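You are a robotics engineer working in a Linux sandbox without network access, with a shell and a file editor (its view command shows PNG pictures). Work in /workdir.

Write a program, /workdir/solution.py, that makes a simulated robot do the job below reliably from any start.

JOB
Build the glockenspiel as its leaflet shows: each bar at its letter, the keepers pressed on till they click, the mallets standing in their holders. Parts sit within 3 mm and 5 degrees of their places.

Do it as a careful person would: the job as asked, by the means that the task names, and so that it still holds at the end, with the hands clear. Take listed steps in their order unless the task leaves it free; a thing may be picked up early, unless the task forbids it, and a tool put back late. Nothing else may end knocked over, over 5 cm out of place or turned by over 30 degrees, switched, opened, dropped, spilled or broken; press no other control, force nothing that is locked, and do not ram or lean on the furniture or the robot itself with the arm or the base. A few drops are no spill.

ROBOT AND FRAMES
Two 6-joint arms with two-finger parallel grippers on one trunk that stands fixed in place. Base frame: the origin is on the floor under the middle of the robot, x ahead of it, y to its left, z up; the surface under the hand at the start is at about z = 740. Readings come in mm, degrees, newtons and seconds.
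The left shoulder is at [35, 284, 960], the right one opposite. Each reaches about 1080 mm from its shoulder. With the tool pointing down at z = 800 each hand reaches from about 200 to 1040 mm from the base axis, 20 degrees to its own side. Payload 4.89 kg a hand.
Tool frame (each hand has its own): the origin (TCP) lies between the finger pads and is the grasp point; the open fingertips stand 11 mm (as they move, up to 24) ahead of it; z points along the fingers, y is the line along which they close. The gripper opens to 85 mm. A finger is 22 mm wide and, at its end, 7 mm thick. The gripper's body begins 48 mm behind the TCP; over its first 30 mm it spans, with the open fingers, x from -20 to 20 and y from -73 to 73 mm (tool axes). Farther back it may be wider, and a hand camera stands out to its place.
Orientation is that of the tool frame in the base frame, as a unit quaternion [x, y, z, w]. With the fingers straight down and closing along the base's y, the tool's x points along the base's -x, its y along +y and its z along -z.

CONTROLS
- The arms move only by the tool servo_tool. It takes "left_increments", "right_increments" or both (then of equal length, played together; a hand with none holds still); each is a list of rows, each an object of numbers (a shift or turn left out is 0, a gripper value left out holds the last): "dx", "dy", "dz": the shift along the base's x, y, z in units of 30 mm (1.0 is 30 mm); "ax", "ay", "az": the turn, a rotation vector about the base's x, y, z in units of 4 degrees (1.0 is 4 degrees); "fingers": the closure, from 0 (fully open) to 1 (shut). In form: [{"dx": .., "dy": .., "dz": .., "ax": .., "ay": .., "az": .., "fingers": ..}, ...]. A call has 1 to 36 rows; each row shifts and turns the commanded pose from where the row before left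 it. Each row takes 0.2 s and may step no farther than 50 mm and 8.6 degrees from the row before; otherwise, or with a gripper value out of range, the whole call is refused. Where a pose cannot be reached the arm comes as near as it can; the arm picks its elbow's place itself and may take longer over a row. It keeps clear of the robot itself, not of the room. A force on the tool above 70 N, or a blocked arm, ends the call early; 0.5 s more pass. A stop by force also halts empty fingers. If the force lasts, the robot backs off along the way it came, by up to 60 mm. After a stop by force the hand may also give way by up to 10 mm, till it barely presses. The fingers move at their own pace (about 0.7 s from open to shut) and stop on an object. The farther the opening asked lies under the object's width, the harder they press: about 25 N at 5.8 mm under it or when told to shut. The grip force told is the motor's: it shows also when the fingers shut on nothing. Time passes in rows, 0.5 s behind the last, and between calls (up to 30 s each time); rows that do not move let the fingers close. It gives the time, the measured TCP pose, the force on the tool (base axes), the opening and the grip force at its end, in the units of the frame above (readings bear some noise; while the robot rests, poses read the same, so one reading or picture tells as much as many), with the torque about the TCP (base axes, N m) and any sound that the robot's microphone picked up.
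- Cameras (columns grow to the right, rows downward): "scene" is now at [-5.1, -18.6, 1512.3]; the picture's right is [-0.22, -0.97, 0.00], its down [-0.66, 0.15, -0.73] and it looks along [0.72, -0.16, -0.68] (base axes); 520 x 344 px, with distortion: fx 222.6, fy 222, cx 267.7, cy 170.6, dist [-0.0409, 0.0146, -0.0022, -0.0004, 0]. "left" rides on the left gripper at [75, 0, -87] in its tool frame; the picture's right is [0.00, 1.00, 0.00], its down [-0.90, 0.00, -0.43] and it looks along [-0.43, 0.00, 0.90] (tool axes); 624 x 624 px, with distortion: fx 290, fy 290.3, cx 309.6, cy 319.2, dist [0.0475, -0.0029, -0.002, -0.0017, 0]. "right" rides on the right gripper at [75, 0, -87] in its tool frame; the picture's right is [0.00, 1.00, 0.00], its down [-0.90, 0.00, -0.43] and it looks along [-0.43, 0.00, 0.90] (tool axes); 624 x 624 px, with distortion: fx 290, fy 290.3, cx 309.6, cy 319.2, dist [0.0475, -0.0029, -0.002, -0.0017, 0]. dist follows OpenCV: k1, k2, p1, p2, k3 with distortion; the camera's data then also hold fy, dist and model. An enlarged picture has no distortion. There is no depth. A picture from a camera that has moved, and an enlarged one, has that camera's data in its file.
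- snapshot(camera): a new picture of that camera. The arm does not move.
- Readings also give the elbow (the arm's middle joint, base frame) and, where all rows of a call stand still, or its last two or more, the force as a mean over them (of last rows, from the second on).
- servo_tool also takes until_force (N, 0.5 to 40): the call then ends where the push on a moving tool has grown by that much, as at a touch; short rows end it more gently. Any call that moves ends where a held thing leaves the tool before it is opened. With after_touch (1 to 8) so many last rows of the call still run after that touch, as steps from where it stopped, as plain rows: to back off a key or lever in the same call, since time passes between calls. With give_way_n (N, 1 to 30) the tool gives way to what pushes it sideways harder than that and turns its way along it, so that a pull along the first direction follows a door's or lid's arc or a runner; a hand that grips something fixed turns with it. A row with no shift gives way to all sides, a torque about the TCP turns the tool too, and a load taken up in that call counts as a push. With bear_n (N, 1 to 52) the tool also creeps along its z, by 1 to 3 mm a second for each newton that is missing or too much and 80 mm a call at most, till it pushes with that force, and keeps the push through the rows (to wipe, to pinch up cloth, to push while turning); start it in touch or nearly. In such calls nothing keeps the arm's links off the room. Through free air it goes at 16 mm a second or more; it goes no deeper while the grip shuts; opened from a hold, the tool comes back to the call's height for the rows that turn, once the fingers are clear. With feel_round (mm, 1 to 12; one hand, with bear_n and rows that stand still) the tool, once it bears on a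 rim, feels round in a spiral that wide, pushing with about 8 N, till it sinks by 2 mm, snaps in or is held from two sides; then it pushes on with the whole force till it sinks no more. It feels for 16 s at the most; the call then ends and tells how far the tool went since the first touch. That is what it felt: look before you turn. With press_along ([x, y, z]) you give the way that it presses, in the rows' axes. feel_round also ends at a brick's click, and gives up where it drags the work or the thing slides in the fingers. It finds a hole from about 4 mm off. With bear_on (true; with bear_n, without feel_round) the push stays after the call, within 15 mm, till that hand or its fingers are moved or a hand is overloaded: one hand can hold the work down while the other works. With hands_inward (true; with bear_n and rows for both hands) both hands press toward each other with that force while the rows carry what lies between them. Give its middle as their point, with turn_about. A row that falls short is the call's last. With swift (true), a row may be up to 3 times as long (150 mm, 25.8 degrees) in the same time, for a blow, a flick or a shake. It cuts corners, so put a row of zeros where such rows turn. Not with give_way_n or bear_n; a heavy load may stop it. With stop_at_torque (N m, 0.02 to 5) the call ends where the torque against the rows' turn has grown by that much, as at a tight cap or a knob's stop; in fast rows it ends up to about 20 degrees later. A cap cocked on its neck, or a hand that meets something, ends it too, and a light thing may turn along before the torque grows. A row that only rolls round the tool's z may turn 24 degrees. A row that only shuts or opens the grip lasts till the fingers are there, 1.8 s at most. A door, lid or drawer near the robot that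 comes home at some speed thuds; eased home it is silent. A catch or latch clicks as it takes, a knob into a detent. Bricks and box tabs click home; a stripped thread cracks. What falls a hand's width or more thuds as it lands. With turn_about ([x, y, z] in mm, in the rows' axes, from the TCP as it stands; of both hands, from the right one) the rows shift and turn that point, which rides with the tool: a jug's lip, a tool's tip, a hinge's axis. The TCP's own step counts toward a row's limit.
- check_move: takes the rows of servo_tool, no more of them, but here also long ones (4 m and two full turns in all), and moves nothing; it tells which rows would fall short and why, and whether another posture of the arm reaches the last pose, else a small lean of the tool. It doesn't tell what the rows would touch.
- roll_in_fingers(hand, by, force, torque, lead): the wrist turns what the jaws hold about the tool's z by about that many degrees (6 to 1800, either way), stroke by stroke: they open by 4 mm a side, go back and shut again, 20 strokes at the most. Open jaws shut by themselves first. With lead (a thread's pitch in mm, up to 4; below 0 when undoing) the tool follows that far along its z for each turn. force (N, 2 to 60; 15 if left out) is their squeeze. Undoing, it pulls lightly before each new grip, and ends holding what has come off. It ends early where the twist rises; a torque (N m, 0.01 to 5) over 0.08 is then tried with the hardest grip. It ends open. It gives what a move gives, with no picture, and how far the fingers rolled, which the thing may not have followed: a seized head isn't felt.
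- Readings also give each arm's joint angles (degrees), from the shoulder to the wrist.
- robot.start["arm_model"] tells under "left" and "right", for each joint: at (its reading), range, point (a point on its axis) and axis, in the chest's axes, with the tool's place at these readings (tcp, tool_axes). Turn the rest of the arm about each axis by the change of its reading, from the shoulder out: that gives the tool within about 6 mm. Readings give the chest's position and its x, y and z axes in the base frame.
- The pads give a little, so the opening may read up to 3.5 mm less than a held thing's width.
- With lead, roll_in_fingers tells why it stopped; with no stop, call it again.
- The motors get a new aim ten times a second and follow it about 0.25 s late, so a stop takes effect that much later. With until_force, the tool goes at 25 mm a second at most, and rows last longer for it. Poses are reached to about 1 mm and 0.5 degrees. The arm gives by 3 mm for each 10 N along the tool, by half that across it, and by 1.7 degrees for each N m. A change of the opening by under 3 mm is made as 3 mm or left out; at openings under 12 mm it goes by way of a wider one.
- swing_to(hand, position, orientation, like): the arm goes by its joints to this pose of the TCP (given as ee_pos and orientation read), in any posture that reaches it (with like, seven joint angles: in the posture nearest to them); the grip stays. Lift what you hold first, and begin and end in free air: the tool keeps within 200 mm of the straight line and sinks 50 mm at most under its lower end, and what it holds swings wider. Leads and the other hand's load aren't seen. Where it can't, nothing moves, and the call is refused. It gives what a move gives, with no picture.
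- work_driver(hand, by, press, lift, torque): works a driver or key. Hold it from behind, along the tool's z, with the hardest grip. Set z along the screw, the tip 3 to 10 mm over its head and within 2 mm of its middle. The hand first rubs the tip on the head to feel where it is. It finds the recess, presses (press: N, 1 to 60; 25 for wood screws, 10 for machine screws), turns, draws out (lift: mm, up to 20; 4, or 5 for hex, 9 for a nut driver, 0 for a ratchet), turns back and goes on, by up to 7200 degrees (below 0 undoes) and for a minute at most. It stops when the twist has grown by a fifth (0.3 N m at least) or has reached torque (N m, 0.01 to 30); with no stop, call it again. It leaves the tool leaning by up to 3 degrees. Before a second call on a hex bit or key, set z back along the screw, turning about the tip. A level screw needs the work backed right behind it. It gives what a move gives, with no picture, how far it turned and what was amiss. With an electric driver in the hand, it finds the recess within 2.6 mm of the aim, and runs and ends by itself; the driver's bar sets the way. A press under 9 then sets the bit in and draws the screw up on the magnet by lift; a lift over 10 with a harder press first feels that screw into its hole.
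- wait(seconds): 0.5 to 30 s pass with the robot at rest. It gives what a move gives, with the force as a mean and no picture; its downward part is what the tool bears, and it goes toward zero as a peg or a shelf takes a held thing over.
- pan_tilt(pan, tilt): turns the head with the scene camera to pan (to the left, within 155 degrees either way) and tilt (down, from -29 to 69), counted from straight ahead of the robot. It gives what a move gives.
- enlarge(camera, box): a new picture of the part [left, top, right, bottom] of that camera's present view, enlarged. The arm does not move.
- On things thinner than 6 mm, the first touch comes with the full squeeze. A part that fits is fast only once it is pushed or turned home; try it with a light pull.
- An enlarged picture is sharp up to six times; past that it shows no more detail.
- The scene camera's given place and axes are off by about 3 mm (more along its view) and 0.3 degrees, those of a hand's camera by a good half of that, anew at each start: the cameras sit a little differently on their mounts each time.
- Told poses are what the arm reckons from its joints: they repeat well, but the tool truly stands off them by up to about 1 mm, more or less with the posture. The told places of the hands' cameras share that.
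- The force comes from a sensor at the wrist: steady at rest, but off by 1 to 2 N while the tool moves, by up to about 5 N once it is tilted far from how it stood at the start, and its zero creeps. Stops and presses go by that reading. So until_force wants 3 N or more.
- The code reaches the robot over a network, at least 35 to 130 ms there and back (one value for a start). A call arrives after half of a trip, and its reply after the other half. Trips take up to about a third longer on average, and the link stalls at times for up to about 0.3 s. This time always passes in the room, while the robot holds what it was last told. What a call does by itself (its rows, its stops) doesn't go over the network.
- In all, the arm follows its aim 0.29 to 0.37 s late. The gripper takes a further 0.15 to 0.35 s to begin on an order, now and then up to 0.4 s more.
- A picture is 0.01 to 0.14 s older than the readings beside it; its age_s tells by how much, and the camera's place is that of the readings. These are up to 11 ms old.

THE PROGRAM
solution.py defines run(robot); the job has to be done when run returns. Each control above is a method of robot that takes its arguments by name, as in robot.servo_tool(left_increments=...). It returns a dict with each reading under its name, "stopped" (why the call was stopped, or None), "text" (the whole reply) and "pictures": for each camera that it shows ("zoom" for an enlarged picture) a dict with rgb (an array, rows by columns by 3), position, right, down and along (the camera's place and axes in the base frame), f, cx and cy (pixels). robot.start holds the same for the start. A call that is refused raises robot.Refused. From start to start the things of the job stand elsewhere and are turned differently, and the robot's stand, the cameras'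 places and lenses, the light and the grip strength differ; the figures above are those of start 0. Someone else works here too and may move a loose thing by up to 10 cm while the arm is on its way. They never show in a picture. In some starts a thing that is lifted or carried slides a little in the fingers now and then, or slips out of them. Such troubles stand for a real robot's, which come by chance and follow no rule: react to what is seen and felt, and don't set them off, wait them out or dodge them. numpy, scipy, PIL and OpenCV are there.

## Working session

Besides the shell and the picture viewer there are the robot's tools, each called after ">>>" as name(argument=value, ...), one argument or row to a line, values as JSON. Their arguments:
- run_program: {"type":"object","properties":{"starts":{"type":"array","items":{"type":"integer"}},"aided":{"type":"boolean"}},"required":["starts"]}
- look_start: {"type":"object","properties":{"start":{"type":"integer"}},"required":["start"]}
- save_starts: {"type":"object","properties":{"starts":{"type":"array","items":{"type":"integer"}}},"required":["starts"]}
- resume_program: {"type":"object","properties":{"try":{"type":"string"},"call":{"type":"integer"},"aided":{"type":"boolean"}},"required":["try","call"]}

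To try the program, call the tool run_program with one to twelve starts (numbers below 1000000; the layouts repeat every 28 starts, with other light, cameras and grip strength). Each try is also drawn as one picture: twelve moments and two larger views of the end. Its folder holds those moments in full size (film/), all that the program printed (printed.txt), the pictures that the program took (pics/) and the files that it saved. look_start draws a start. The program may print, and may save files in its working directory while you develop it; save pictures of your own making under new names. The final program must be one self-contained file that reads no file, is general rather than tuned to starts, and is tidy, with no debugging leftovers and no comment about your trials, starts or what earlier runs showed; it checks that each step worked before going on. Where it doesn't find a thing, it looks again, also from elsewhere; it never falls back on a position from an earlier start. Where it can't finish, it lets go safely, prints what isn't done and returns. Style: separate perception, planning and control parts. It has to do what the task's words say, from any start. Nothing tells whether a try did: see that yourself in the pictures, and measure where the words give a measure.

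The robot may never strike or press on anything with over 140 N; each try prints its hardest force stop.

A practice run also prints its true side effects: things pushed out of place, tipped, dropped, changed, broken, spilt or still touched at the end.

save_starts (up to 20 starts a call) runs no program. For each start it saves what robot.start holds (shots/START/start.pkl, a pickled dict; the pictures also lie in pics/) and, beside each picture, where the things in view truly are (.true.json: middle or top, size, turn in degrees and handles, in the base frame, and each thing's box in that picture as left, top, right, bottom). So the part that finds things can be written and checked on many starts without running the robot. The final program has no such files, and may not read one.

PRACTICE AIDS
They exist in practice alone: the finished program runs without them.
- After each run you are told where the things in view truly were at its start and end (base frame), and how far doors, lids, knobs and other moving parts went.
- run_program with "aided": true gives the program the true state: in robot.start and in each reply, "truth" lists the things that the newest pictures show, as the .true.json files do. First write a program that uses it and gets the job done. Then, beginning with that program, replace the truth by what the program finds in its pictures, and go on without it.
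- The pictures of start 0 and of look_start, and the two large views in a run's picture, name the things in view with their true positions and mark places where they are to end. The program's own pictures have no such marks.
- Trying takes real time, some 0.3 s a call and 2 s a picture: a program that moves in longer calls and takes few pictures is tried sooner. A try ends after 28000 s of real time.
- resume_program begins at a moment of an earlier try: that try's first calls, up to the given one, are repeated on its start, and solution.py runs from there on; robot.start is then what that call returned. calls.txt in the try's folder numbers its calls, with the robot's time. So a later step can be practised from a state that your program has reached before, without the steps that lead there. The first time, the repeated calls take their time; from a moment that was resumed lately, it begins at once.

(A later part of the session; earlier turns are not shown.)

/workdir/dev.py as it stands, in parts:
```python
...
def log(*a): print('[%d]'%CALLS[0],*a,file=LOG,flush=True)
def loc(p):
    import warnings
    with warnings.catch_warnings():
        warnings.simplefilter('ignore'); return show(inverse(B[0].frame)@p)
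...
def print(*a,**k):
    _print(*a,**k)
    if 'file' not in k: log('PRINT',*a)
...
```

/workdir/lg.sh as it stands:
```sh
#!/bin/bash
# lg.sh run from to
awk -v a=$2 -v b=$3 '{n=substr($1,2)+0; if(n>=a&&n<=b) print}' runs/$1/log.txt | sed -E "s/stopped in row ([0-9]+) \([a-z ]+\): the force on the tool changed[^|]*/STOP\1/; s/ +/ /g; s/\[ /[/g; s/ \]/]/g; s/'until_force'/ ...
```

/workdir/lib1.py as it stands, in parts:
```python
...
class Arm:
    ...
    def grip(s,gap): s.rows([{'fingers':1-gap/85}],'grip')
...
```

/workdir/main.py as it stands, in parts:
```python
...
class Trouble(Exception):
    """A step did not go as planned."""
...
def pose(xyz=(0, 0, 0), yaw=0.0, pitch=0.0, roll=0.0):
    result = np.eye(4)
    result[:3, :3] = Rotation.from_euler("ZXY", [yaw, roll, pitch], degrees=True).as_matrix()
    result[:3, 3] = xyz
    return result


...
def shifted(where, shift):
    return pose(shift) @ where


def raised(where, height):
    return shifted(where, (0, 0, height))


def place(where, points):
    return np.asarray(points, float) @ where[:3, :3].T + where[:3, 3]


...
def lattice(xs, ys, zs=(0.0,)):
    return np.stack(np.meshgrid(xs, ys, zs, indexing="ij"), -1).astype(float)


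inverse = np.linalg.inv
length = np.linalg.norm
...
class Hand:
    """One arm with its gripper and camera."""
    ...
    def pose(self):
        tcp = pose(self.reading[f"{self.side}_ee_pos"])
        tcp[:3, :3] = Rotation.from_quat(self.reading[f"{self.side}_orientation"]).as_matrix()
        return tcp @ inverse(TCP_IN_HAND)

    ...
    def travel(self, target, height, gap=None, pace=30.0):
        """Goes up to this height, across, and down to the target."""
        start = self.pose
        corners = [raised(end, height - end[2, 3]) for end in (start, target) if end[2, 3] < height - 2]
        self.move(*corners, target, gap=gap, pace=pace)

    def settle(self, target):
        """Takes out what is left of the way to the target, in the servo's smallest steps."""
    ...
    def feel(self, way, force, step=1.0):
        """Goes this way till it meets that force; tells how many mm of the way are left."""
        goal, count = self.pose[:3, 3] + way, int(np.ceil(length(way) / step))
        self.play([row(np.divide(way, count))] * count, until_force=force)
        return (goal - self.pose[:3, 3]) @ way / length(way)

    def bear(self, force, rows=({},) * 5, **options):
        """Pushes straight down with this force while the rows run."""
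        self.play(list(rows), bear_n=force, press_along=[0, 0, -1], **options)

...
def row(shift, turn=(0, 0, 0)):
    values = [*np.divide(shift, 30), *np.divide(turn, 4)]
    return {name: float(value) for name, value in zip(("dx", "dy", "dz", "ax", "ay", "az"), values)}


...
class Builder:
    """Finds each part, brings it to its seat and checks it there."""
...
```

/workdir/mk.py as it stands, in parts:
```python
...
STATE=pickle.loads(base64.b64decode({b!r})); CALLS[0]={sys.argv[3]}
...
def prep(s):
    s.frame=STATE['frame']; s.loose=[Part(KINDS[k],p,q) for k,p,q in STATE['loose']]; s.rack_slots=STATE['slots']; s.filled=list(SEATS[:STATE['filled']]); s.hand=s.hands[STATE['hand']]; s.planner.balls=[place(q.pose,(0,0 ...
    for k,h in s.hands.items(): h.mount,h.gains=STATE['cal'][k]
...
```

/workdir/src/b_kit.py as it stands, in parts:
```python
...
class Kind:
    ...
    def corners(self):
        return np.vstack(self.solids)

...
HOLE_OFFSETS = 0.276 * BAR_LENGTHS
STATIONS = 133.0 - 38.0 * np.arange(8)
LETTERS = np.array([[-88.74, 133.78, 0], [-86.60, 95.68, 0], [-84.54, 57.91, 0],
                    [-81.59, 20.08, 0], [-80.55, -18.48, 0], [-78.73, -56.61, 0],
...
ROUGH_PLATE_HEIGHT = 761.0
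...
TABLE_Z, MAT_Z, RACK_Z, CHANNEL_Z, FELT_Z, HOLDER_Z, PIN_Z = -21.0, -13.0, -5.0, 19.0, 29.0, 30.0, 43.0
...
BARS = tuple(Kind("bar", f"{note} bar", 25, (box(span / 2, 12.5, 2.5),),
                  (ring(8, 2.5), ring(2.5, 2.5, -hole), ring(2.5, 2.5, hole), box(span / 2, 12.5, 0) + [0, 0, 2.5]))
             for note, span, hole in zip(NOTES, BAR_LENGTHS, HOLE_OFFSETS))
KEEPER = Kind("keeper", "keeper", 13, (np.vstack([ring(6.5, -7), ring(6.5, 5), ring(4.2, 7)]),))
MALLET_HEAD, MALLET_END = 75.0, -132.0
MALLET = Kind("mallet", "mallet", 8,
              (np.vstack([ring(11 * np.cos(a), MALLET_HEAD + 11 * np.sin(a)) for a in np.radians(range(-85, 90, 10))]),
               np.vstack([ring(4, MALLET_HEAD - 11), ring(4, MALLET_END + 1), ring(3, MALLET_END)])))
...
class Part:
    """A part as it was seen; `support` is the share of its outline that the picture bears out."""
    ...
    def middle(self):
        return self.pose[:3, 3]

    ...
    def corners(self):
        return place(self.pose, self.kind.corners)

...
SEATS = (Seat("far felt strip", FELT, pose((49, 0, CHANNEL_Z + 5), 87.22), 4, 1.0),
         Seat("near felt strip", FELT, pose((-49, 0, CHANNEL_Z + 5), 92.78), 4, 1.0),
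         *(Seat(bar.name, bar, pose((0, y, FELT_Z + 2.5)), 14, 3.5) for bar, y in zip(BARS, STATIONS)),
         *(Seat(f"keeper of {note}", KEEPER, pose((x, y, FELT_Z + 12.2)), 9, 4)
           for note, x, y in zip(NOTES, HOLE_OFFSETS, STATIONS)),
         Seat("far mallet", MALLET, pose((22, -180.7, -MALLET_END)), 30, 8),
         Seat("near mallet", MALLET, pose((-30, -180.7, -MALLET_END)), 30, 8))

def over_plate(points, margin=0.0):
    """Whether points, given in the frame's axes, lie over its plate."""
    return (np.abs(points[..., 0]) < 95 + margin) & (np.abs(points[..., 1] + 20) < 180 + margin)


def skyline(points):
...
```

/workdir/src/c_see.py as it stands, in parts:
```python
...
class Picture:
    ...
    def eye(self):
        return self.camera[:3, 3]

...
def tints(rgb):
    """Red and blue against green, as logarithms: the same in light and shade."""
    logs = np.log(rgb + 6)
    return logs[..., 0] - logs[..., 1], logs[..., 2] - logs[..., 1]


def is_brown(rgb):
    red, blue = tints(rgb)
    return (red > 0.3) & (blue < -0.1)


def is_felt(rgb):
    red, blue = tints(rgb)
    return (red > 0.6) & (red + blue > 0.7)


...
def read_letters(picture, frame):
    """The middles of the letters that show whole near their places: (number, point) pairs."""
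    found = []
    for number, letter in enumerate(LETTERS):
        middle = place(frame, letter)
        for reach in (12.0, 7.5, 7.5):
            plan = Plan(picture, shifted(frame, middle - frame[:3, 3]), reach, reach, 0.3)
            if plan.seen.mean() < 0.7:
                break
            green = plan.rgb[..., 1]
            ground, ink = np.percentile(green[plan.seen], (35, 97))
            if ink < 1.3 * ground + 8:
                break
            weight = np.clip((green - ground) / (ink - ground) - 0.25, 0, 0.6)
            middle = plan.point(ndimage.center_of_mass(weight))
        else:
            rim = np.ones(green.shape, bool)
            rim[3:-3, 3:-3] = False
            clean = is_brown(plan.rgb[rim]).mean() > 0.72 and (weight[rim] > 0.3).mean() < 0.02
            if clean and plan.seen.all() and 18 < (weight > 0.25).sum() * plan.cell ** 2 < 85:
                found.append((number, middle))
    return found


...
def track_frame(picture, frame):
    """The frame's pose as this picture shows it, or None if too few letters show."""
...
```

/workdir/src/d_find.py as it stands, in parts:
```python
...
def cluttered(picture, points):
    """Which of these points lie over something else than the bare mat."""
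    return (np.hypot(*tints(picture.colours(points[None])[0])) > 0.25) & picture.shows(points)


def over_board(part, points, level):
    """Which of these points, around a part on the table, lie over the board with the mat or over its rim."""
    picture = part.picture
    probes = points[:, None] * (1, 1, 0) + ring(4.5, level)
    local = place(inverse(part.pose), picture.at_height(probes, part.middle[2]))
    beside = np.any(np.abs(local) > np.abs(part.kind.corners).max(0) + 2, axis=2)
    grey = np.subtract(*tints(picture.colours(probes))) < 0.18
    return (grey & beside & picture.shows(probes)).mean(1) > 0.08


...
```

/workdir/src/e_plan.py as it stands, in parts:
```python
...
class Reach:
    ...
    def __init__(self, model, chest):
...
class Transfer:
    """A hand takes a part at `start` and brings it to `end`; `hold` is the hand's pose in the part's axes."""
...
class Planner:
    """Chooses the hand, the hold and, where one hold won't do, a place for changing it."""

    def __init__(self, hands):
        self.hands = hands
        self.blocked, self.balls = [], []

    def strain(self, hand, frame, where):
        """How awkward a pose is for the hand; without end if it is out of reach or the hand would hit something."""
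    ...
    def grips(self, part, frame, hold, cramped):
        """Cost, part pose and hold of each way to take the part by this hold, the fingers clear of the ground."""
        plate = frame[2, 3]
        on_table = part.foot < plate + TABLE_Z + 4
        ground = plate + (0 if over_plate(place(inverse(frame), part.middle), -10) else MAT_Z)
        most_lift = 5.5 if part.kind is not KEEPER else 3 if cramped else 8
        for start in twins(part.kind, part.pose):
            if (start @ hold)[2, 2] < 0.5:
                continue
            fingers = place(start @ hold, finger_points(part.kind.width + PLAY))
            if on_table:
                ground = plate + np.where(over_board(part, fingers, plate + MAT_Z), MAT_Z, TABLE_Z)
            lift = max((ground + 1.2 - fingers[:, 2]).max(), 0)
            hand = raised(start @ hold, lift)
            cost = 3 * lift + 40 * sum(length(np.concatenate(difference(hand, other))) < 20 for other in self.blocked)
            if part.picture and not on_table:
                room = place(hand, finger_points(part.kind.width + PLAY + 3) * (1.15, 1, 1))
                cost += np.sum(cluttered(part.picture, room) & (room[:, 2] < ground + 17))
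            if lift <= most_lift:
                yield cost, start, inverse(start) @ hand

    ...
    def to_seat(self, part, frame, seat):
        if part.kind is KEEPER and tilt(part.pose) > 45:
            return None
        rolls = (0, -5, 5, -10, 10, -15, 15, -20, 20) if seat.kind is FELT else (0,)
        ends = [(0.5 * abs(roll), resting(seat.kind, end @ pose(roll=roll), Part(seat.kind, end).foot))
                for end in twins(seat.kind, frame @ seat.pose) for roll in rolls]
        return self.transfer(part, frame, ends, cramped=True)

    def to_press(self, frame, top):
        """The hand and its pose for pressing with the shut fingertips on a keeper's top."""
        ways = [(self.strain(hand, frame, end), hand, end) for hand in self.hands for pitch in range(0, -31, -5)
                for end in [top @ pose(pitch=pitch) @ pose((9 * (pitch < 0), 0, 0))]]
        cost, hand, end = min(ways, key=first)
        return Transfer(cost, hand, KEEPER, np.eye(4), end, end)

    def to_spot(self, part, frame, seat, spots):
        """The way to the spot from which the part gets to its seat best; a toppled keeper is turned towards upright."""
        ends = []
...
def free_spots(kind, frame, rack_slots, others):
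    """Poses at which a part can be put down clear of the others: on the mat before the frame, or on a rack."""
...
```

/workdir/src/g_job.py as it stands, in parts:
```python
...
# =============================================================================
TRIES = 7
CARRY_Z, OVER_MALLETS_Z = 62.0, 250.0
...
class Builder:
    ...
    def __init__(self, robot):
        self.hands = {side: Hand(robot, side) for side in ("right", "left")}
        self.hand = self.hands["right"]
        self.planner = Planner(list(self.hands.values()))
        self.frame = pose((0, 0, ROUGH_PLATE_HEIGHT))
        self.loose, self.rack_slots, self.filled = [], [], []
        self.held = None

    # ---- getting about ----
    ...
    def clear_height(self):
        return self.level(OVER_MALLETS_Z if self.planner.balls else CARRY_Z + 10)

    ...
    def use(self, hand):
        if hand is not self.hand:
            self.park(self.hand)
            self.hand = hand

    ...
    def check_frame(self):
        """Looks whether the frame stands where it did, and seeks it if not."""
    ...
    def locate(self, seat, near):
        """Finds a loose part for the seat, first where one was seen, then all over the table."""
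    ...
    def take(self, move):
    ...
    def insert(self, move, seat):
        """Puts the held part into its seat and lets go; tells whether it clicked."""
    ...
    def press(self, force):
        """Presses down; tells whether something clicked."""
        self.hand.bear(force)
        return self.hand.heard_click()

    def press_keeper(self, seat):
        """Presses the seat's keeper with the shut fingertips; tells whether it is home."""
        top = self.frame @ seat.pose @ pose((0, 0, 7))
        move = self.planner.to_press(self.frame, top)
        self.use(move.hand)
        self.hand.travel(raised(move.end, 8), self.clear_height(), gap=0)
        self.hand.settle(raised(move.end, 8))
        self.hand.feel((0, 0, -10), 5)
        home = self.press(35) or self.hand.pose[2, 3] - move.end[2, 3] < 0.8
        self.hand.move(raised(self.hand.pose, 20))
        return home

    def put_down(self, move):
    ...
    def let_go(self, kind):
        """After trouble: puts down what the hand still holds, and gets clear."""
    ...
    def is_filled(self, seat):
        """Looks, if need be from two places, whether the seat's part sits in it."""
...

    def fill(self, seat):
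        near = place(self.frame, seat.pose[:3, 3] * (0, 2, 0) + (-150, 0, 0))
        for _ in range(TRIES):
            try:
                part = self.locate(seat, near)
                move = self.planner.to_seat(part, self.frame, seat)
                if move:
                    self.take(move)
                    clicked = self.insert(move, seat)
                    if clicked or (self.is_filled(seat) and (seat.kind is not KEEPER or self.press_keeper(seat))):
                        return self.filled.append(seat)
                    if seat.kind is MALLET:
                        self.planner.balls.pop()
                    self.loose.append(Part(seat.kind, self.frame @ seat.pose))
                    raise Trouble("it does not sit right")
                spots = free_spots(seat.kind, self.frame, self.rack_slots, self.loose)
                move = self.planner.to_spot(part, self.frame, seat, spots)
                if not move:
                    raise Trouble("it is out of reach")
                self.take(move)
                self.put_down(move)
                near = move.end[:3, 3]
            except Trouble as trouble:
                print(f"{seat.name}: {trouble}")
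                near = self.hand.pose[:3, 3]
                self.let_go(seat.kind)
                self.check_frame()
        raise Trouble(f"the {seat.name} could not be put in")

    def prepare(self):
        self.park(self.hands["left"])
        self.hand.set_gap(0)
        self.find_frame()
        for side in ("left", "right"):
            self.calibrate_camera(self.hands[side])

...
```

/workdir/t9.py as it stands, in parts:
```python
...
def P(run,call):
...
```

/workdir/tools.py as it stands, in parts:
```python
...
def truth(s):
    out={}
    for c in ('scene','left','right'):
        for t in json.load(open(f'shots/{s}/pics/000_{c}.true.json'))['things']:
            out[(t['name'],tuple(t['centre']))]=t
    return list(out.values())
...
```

View /workdir/v/a.png

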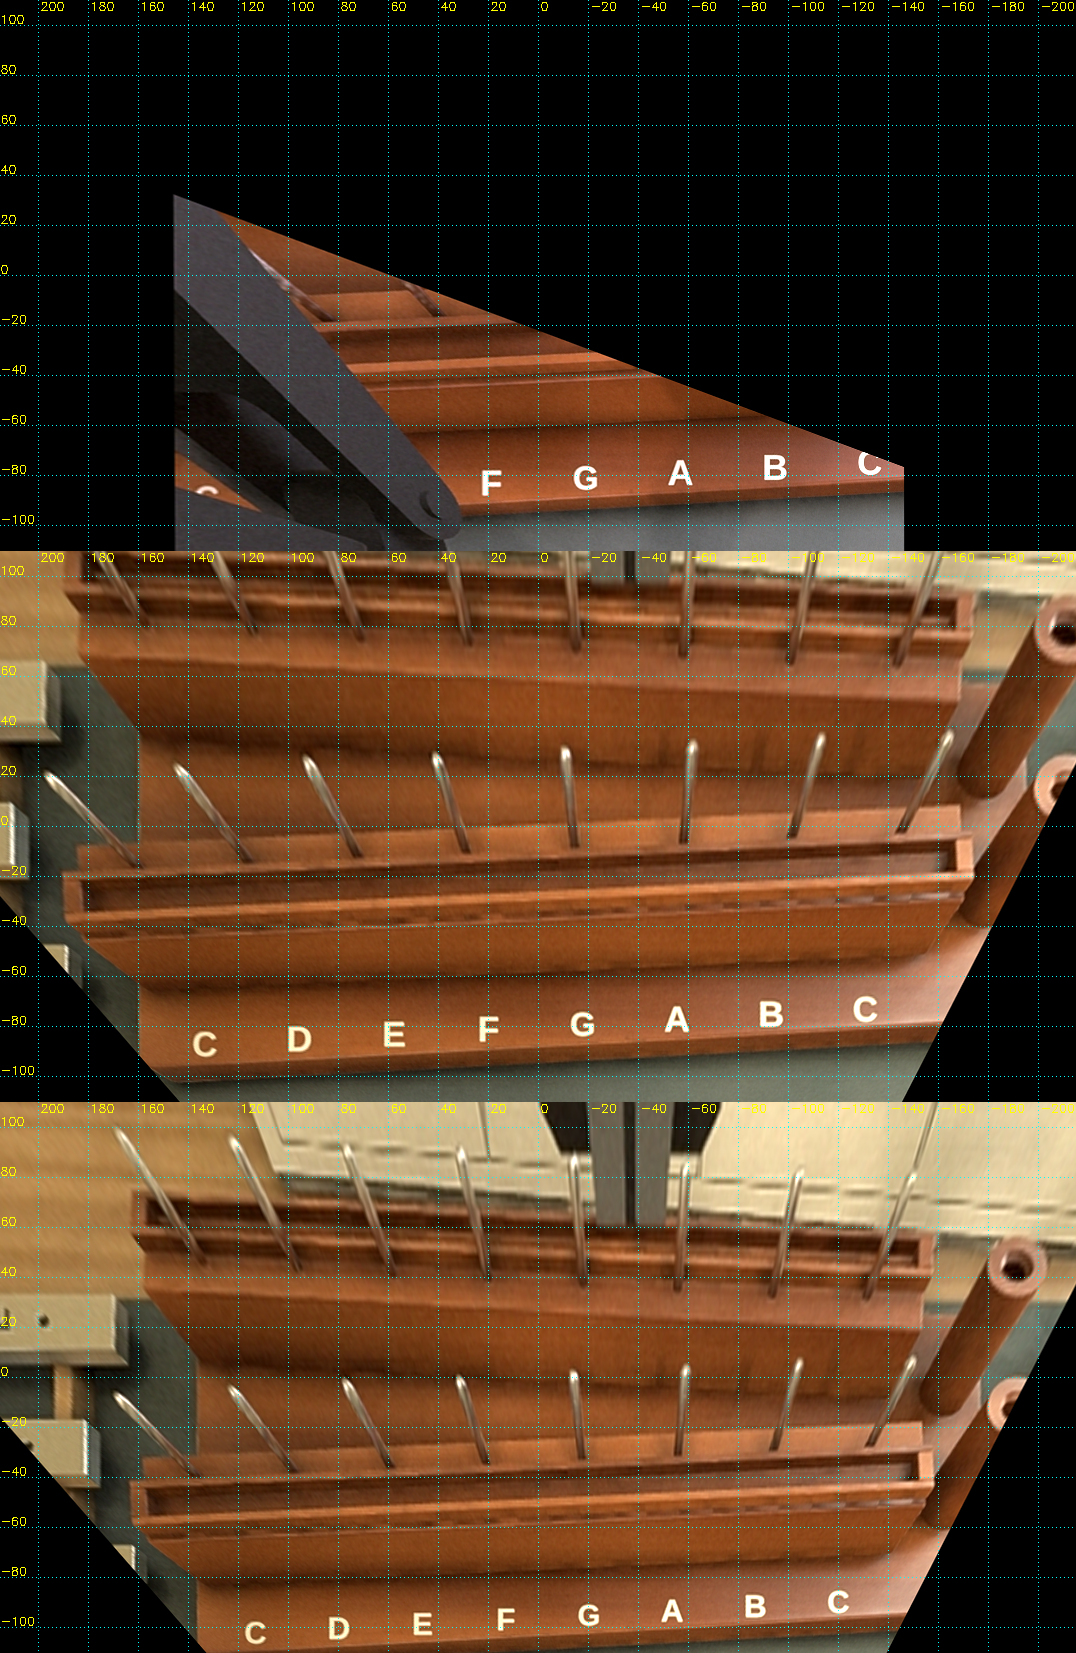

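```bash
cd /workdir && cp -r src src_025 && python3 - <<'E'
import re
def sub(f,a,b,n=1):
    s=open(f).read(); assert s.count(a)>=1,(f,a); open(f,'w').write(s.replace(a,b) if n==0 else s.replace(a,b,n))
sub('src/b_kit.py','''    return (np.abs(points[..., 0]) < 95 + margin) & (np.abs(points[..., 1] + 20) < 180 + margin)

''','''    x, y = points[..., 0], points[..., 1]
    return (np.abs(x) - TAPER * y < 90 + margin) & (np.abs(y + 20) < 180 + margin)


def ground(points, seats):
    """The height of the mat, the frame and the parts in these seats under points given in the frame's axes."""
    def around(places, radius):
        return length(points[:, None, :2] - places, axis=2).min(1) < radius

    across = np.where(np.abs(points[:, 1]) < 158, np.abs(points[:, 0]) - TAPER * points[:, 1], np.inf)
    heights = np.select([around(PINS, 4), around(HOLDERS, 11), np.abs(across - 49) < 7.5, np.abs(across - 43) < 16,
                         over_plate(points, 1)], [PIN_Z, HOLDER_Z, CHANNEL_Z + 4, CHANNEL_Z, 0], MAT_Z)
    for seat in seats:
        covered = np.all(np.abs(place(inverse(seat.pose), points)[:, :2]) < seat.kind.corners[:, :2].max(0), axis=1)
        heights[covered] = np.maximum(heights[covered], place(seat.pose, seat.kind.corners)[:, 2].max())
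    return heights

''')
sub('src/b_kit.py','''LETTERS = np.array''','''PINS = np.c_[np.r_[HOLE_OFFSETS, -HOLE_OFFSETS], np.r_[STATIONS, STATIONS]]
HOLDERS = np.array([[22, -180.7], [-30, -180.7]])
TAPER = 0.05
LETTERS = np.array''')
sub('src/b_kit.py','pose((22, -180.7, -MALLET_END))','pose((*HOLDERS[0], -MALLET_END))')
sub('src/b_kit.py','pose((-30, -180.7, -MALLET_END))','pose((*HOLDERS[1], -MALLET_END))')
sub('src/c_see.py','''            clean = is_brown(plan.rgb[rim]).mean() > 0.72 and (weight[rim] > 0.3).mean() < 0.02
''','''            wood = (tints(plan.rgb[rim])[0] > 0.2) & ~is_felt(plan.rgb[rim])
            clean = wood.mean() > 0.72 and (weight[rim] > 0.3).mean() < 0.02
''')
sub('src/d_find.py','''def over_board(''','''def open_side(part):
    """Towards which side of its own y a lying part has more of the bare mat beside it: 1, -1, or 0 if to neither."""
    half = part.kind.corners.max(0)
    strip = lattice(np.linspace(-40, 40, 21), half[1] + np.arange(3, 16, 2), (0,)).reshape(-1, 3)
    level = pose(part.middle, np.degrees(np.arctan2(-part.pose[0, 1], part.pose[1, 1])))
    left, right = (cluttered(part.picture, place(level, strip * (1, side, 1))).mean() for side in (1, -1))
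    return np.sign(right - left) * (abs(right - left) > 0.1)


def over_board(''')
sub('src/e_plan.py','''        plate = frame[2, 3]
        on_table = part.foot < plate + TABLE_Z + 4
        ground = plate + (0 if over_plate(place(inverse(frame), part.middle), -10) else MAT_Z)
''','''        plate = frame[2, 3]
        on_table = part.foot < plate + TABLE_Z + 4
        on_frame = over_plate(place(inverse(frame), part.middle))
''')
sub('src/e_plan.py','''            if on_table:
                ground = plate + np.where(over_board(part, fingers, plate + MAT_Z), MAT_Z, TABLE_Z)
            lift = max((ground + 1.2 - fingers[:, 2]).max(), 0)
''','''            if on_table:
                floor = np.where(over_board(part, fingers, plate + MAT_Z), MAT_Z, TABLE_Z)
            else:
                floor = ground(place(inverse(frame), fingers), self.filled)
            lift = max((plate + floor + 1.2 - fingers[:, 2]).max(), 0)
''')
sub('src/e_plan.py','''            if part.picture and not on_table:''','''            if part.picture and not on_table and not on_frame:''')
sub('src/e_plan.py','''(room[:, 2] < ground + 17))''','''(room[:, 2] < plate + MAT_Z + 17))''')
sub('src/e_plan.py','''    def __init__(self, hands):
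        self.hands = hands
''','''    def __init__(self, hands, filled):
        self.hands, self.filled = hands, filled
''')
sub('src/e_plan.py','''    def to_press(self, frame, top):
        """The hand and its pose for pressing with the shut fingertips on a keeper's top."""
        ways = [(self.strain(hand, frame, end), hand, end) for hand in self.hands for pitch in range(0, -31, -5)
                for end in [top @ pose(pitch=pitch) @ pose((9 * (pitch < 0), 0, 0))]]
        cost, hand, end = min(ways, key=first)
        return Transfer(cost, hand, KEEPER, np.eye(4), end, end)
''','''    def to_press(self, frame, top):
        """The hand and its pose for pressing with the shut fingertips on a level face."""
        ends = [top @ pose(yaw=yaw, pitch=pitch) @ pose((9 * (pitch < 0), 0, 0))
                for yaw in (0, 180) for pitch in range(0, -31, -5)]
        cost, hand, end = min(((self.strain(hand, frame, end), hand, end) for hand in self.hands for end in ends), key=first)
        if cost == np.inf:
            raise Trouble("it is out of reach")
        return hand, end
''')
sub('src/g_job.py','''        self.planner = Planner(list(self.hands.values()))
        self.frame = pose((0, 0, ROUGH_PLATE_HEIGHT))
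        self.loose, self.rack_slots, self.filled = [], [], []
''','''        self.frame = pose((0, 0, ROUGH_PLATE_HEIGHT))
        self.loose, self.rack_slots, self.filled = [], [], []
        self.planner = Planner(list(self.hands.values()), self.filled)
''')
sub('src/g_job.py','''    def press_keeper(self, seat):
        """Presses the seat's keeper with the shut fingertips; tells whether it is home."""
        top = self.frame @ seat.pose @ pose((0, 0, 7))
        move = self.planner.to_press(self.frame, top)
        self.use(move.hand)
        self.hand.travel(raised(move.end, 8), self.clear_height(), gap=0)
        self.hand.settle(raised(move.end, 8))
        self.hand.feel((0, 0, -10), 5)
        home = self.press(35) or self.hand.pose[2, 3] - move.end[2, 3] < 0.8
        self.hand.move(raised(self.hand.pose, 20))
        return home
''','''    def touch(self, top):
        """Sets the shut fingertips on a level face; tells how far above its expected height they met it."""
        hand, end = self.planner.to_press(self.frame, top)
        self.use(hand)
        hand.travel(raised(end, 12), self.clear_height(), gap=0)
        hand.settle(raised(end, 12))
        hand.feel((0, 0, -16), 4)
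        return hand.pose[2, 3] - end[2, 3]

    def press_keeper(self, seat):
        """Presses the seat's keeper with the shut fingertips; tells whether it is home."""
        home = self.touch(self.frame @ seat.pose @ pose((0, 0, 7))) < 0.8 or self.press(35)
        self.hand.move(raised(self.hand.pose, 20))
        return home

    def draw_clear(self, part, side):
        """Draws a lying part sideways, away from what leaves the fingers no room beside it."""
        level = pose((*part.middle[:2], part.middle[2] + part.kind.width / 2), np.degrees(np.arctan2(-part.pose[0, 1], part.pose[1, 1])))
        if part.kind in BARS:
            level = raised(level, -10)
        self.touch(level @ pose((0, 2 * side, 0)))
        way = level[:3, 1] * side * 20
        self.hand.bear(3, rows=[row(way / 10)] * 10)
        self.hand.move(raised(self.hand.pose, 30))
        self.loose.append(Part(part.kind, shifted(part.pose, way)))
''')
s=open('src/g_job.py').read()
a=s.index('    def fill(self, seat):'); b=s.index('    def prepare(self):')
s=s[:a]+'''    def put_in(self, move, seat):
        self.take(move)
        clicked = self.insert(move, seat)
        if not clicked and not (self.is_filled(seat) and (seat.kind is not KEEPER or self.press_keeper(seat))):
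            if seat.kind is MALLET:
                self.planner.balls.pop()
            self.loose.append(Part(seat.kind, self.frame @ seat.pose))
            raise Trouble("it does not sit right")
        self.filled.append(seat)

    def advance(self, part, seat):
        """Brings the part into its seat, or else to where it is easier to take."""
        lies_on_mat = part.kind is not KEEPER and abs(part.foot - self.level(MAT_Z)) < 3
        side = open_side(part) if lies_on_mat else 0
        if side and any(length(grip[:3, 3] - part.middle) < 12 for grip in self.planner.blocked):
            return self.draw_clear(part, side)
        if move := self.planner.to_seat(part, self.frame, seat):
            return self.put_in(move, seat)
        spots = free_spots(seat.kind, self.frame, self.rack_slots, self.loose)
        if move := self.planner.to_spot(part, self.frame, seat, spots):
            self.take(move)
            return self.put_down(move)
        if not side:
            raise Trouble("it is out of reach")
        self.draw_clear(part, side)

    def fill(self, seat):
        near = place(self.frame, seat.pose[:3, 3] * (0, 2, 0) + (-120, 0, 0))
        for _ in range(TRIES):
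            try:
                self.advance(self.locate(seat, near), seat)
                if seat in self.filled:
                    return
                near = self.hand.pose[:3, 3]
            except Trouble as trouble:
                print(f"{seat.name}: {trouble}")
                near = self.hand.pose[:3, 3]
                self.let_go(seat.kind)
                self.check_frame()
        raise Trouble(f"the {seat.name} could not be put in")

'''+s[b:]
s=s.replace('TRIES = 7','TRIES = 12')
open('src/g_job.py','w').write(s)
sub('mk.py',"s.filled=list(SEATS[:STATE['filled']])","s.filled[:]=list(SEATS[:STATE['filled']])")
E
python3 mk.py e0.py 025_start5 117 >/dev/null; cat t14.py | head -30; for c in 88 90; do python3 - <<E
from t9 import *
p=P('025_start7',$c); print([n for n,_ in m.read_letters(p,p.frame)], m.track_frame(p,p.frame) is not None)
E
done
```

```text
from t9 import *
import time,warnings
warnings.simplefilter('ignore')
np.set_printoptions(precision=0,suppress=True,linewidth=200)
class H: pass
for a in sys.argv[1:]:
    if '_start' in a:
        run=a; st=pickle.load(open(f'runs/{run}/start.pkl','rb')); hands=[]
        for s in ('right','left'):
            h=H(); h.side=s; h.reach=m.Reach(st['arm_model'][s],np.array(st['chest position'])); hands.append(h)
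        pl=m.Planner(hands); continue
    c,x,y=map(int,a.split(','))
    p=P(run,c); X=m.place(p.frame,(x,y,-10)); loc=lambda w:np.r_[m.place(m.inverse(p.frame),w[:3,3]),m.angles(m.inverse(p.frame)@w)]
    q=m.grounded(min(m.find_parts(p,p.frame,m.box(31,31,0)+X,'keeper'),key=lambda q:m.length(q.middle-X)),p.frame[2,3])
    t=time.time(); seat=m.SEATS[17]; mv=pl.to_seat(q,p.frame,seat); what='seat'
    if not mv: mv=pl.to_spot(q,p.frame,seat,m.free_spots(m.KEEPER,p.frame,[],[])); what='spot'
    print(run,c,loc(q.pose),'%.2f'%q.support,what,mv and (mv.hand.side,round(mv.cost),loc(mv.start@mv.hold),loc(mv.end@mv.hold),loc(mv.end)[3:5]),'%.1fs'%(time.time()-t))
[1, 2, 3] True
[1, 2, 3] True
```

```bash
cd /workdir && sed -i 's/pl=m.Planner(hands)/pl=m.Planner(hands,[])/' t14.py && python3 t14.py 024_start5 410,-130,-100 349,-96,203; cat > e5.py <<'E'
SEATS=SEATS[:5]
E
python3 mk.py e5.py 025_start5 117
```

```text
024_start5 410 [-129.  -98.   -6.  -90.   90.    0.] 0.84 spot ('right', 24, array([-129.,  -96.,   -5.,  -90.,   35.,    0.]), array([-131.,  -99.,   -6.,  -30.,  -35.,    0.]), array([-30.,  20.])) 0.7s
024_start5 349 [ -96.  204.   -6. -114.   90.    0.] 0.81 spot ('left', 64, array([-96., 204., -10., -24.,  -0.,   0.]), array([-160.,   60.,  -10.,  -30.,    0.,    0.]), array([-120.,   90.])) 0.6s
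```

>>> resume_program(
  try="025_start5",
  call=117,
  aided=true,
)

```text
start 5: the program ran to its end; ended at 359 s after 67 calls; force stops 0; side effects: none; picture: runs/026_start5/film.png
truly, at the start (base frame, mm): felt strip middle [813.0, -164.0, 753.0], turned -90.0 degrees; mallet middle [702.0, -143.0, 761.0], turned 0.0 degrees; felt strip middle [776.0, -164.0, 753.0], turned -90.0 degrees; mallet middle [737.0, -175.0, 761.0], turned 180.0 degrees; low c note bar middle [879.0, 123.0, 758.0], turned 0.0 degrees; d note bar middle [936.0, -451.0, 758.0], turned 0.0 degrees; e note bar middle [993.0, 123.0, 758.0], turned 0.0 degrees; f note bar middle [822.0, -451.0, 758.0], turned 0.0 degrees; g note bar middle [822.0, 123.0, 758.0], turned 0.0 degrees; a note bar middle [993.0, -451.0, 758.0], turned 0.0 degrees; b note bar middle [936.0, 123.0, 758.0], turned 0.0 degrees; high c note bar middle [879.0, -451.0, 758.0], turned 0.0 degrees; rubber keeper middle [752.0, 72.0, 755.0], turned 129.0 degrees; rubber keeper middle [769.0, -404.0, 755.0], turned 175.0 degrees; rubber keeper middle [709.0, 120.0, 755.0], turned -98.0 degrees; rubber keeper middle [718.0, -422.0, 755.0], turned -90.0 degrees
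truly, at the end (base frame, mm): felt strip middle [892.0, -146.0, 785.0], turned -87.0 degrees; mallet middle [702.0, -143.0, 761.0], turned 0.0 degrees; felt strip middle [990.0, -146.0, 785.0], turned -93.0 degrees; mallet middle [737.0, -175.0, 761.0], turned 180.0 degrees; low c note bar middle [941.0, -13.0, 792.0], turned 90.0 degrees; d note bar middle [940.0, -51.0, 792.0], turned -90.0 degrees; e note bar middle [941.0, -89.0, 792.0], turned -90.0 degrees; f note bar middle [822.0, -451.0, 758.0], turned 0.0 degrees; g note bar middle [822.0, 123.0, 758.0], turned 0.0 degrees; a note bar middle [993.0, -451.0, 758.0], turned 0.0 degrees; b note bar middle [936.0, 123.0, 758.0], turned 0.0 degrees; high c note bar middle [879.0, -451.0, 758.0], turned 0.0 degrees; rubber keeper middle [752.0, 72.0, 755.0], turned 129.0 degrees; rubber keeper middle [769.0, -404.0, 755.0], turned 175.0 degrees; rubber keeper middle [709.0, 120.0, 755.0], turned -98.0 degrees; rubber keeper middle [718.0, -422.0, 755.0], turned -90.0 degrees
E bar: a move was stopped: stopped in row 4 (left hand): the held thing left the tool; the commanded pose is now the measured one
E bar: the E bar is no longer where it was
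The glockenspiel is built.
```

```bash
cd /workdir && ./lg.sh 026_start5 155 190 190; python3 - <<'E'
import pickle,glob
E
python3 -c "
from tools import *
t=truth(5)
for x in t: print(x['name'],x.get('size'))" | sort | uniq | head -20
```

```text
[158] fit grounded E bar s0.7 [-159.6 -18.6 -10.4 89.5 0. -0.] d [-0.0 0.0 0.0 -0. 0. -0.0] off 0.0
[158] examine E bar [-160. -20. -10.5] s1.0 -> [-159.6 -18.6 -10.4 89.5 0. -0.]
[158] take right cost 19 [-159.6 -18.6 -10.9 89.5 -10. -0.] -> [-0. 57. 31.0 -0. -10. 0.]
[160] fit take E bar s0.0 [-160.0 -18.4 -10.4 89.1 0.0 -0.] d [0.1 0.4 -0.0 -0. 0.0 -0.4] off 1.0
[160] PRINT E bar: the E bar is no longer where it was
[162] track True [940.7 -144.7 760.6 -0.2]
[166] fit grounded E bar s0.7 [-139.1 -73.8 -10.6 89.4 0. -0.] d [-0. 0.0 -0.1 -0. 0. -0.0] off 0.1
[166] examine E bar [-139.1 -73.3 -10.7] s0.7 -> [-139.1 -73.8 -10.6 89.4 0. -0.]
[166] take right cost 20 [-139.1 -73.8 -10.9 89.4 -10. -0.] -> [-0. 57. 31.2 -0. -10. 0.]
[168] fit take E bar s0.8 [-139.0 -73.8 -10.5 89.4 -0.0 -0.0] d [-0.0 -0.1 0.1 -0.0 -0.0 -0.0] off 0.2
[171] r 15 {uf: 5} [-139.2 -74.4 -11.1 89.3 -9.7 -0.0] F [0.6 0.1 0.5] T [-0.1 1. 0.3] gap 32.0 0.0 
[172] r 1 {} [-139.3 -74.4 -10.8 89.3 -9.7 -0.0] F [0.2 0.8 1.4] T [-1.1 1.4 0.3] gap 25.0 27.2 
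[173] r 4 {uf: 12} [-139.4 -74.6 4.4 89.3 -9.7 -0.0] F [0.8 0.3 -0.6] T [-0.4 1.3 -0.1] gap 25.0 28.0 
[175] track True [940.6 -144.8 760.2 -0.2]
[176] fit fit_held E bar s0.5 [-18.7 58.1 65.3 -0.1 -0.2 -0.2] d [0.3 0.5 0.2 -0.1 0.0 -0.1] off 0.9
[178] r 20 {uf: 7} [-0.7 56.1 30.6 -0.0 -9.6 0.1] F [-0.6 -0.3 4.5] T [-0.2 0.3 0.2] gap 25.0 27.7 
[179] r 1 {} [-0.8 56.2 30.9 -0.0 -9.5 0.2] F [-0.2 -0.7 0.] T [1. -0.1 0.3] gap 30.0 0.0 
[182] track True [940.2 -144.7 760.4 -0.2]
[183] fit sits E bar s0.8 [-0.1 56.8 32.1 -0.1 0.6 0.1] d [-0.1 -0.1 0.6 0.1 0.6 -0.1] off 0.4
[184] PRINT The glockenspiel is built.
a note bar [25.0, 123.0, 5.0]
b note bar [25.0, 116.0, 5.0]
d note bar [25.0, 151.0, 5.0]
e note bar [25.0, 143.0, 5.0]
f note bar [25.0, 138.0, 5.0]
felt strip [300.0, 10.0, 10.0]
g note bar [25.0, 131.0, 5.0]
high c note bar [25.0, 113.0, 5.0]
low c note bar [25.0, 160.0, 5.0]
mallet [22.0, 22.0, 218.0]
rubber keeper [13.0, 13.0, 14.0]
```

```bash
cd /workdir && cat > drop.py <<'E'
RNG=[None]; DROP=[None]
_play=Hand.play
def play(s,rows,**o):
    who=[f.name for f in traceback.extract_stack()]
    if DROP[0] is not None and 'carry' in who and len(rows)>3 and B[0].held:
        n=max(2,int(DROP[0]*len(rows))); DROP[0]=None
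        rows=[dict(r) for r in rows[:n+3]]; rows[max(n-2,0)]['fingers']=1-(B[0].held.kind.width+6)/85
        _play(s,rows); log('PRINT DEVDROP at',loc(s.pose),'row',n)
        _play(s,[{'fingers':1}]); s.reading['stopped']='dev drop'; return True
    return _play(s,rows,**o)
Hand.play=play
_fill2=Builder.fill
def fill2(s,seat):
    if seat in s.filled: return
    if RNG[0] is None: RNG[0]=np.random.default_rng(int(abs(s.frame[1,3])*1000)+SEED)
    DROP[0]=RNG[0].uniform(0.15,1) if RNG[0].random()<PDROP else None
    _fill2(s,seat)
Builder.fill=fill2
E
(echo "SEED=0; PDROP=0.6; SEATS=SEATS[:10]"; cat drop.py) > e6.py; python3 mk.py e6.py
```

```text
(no output)
```

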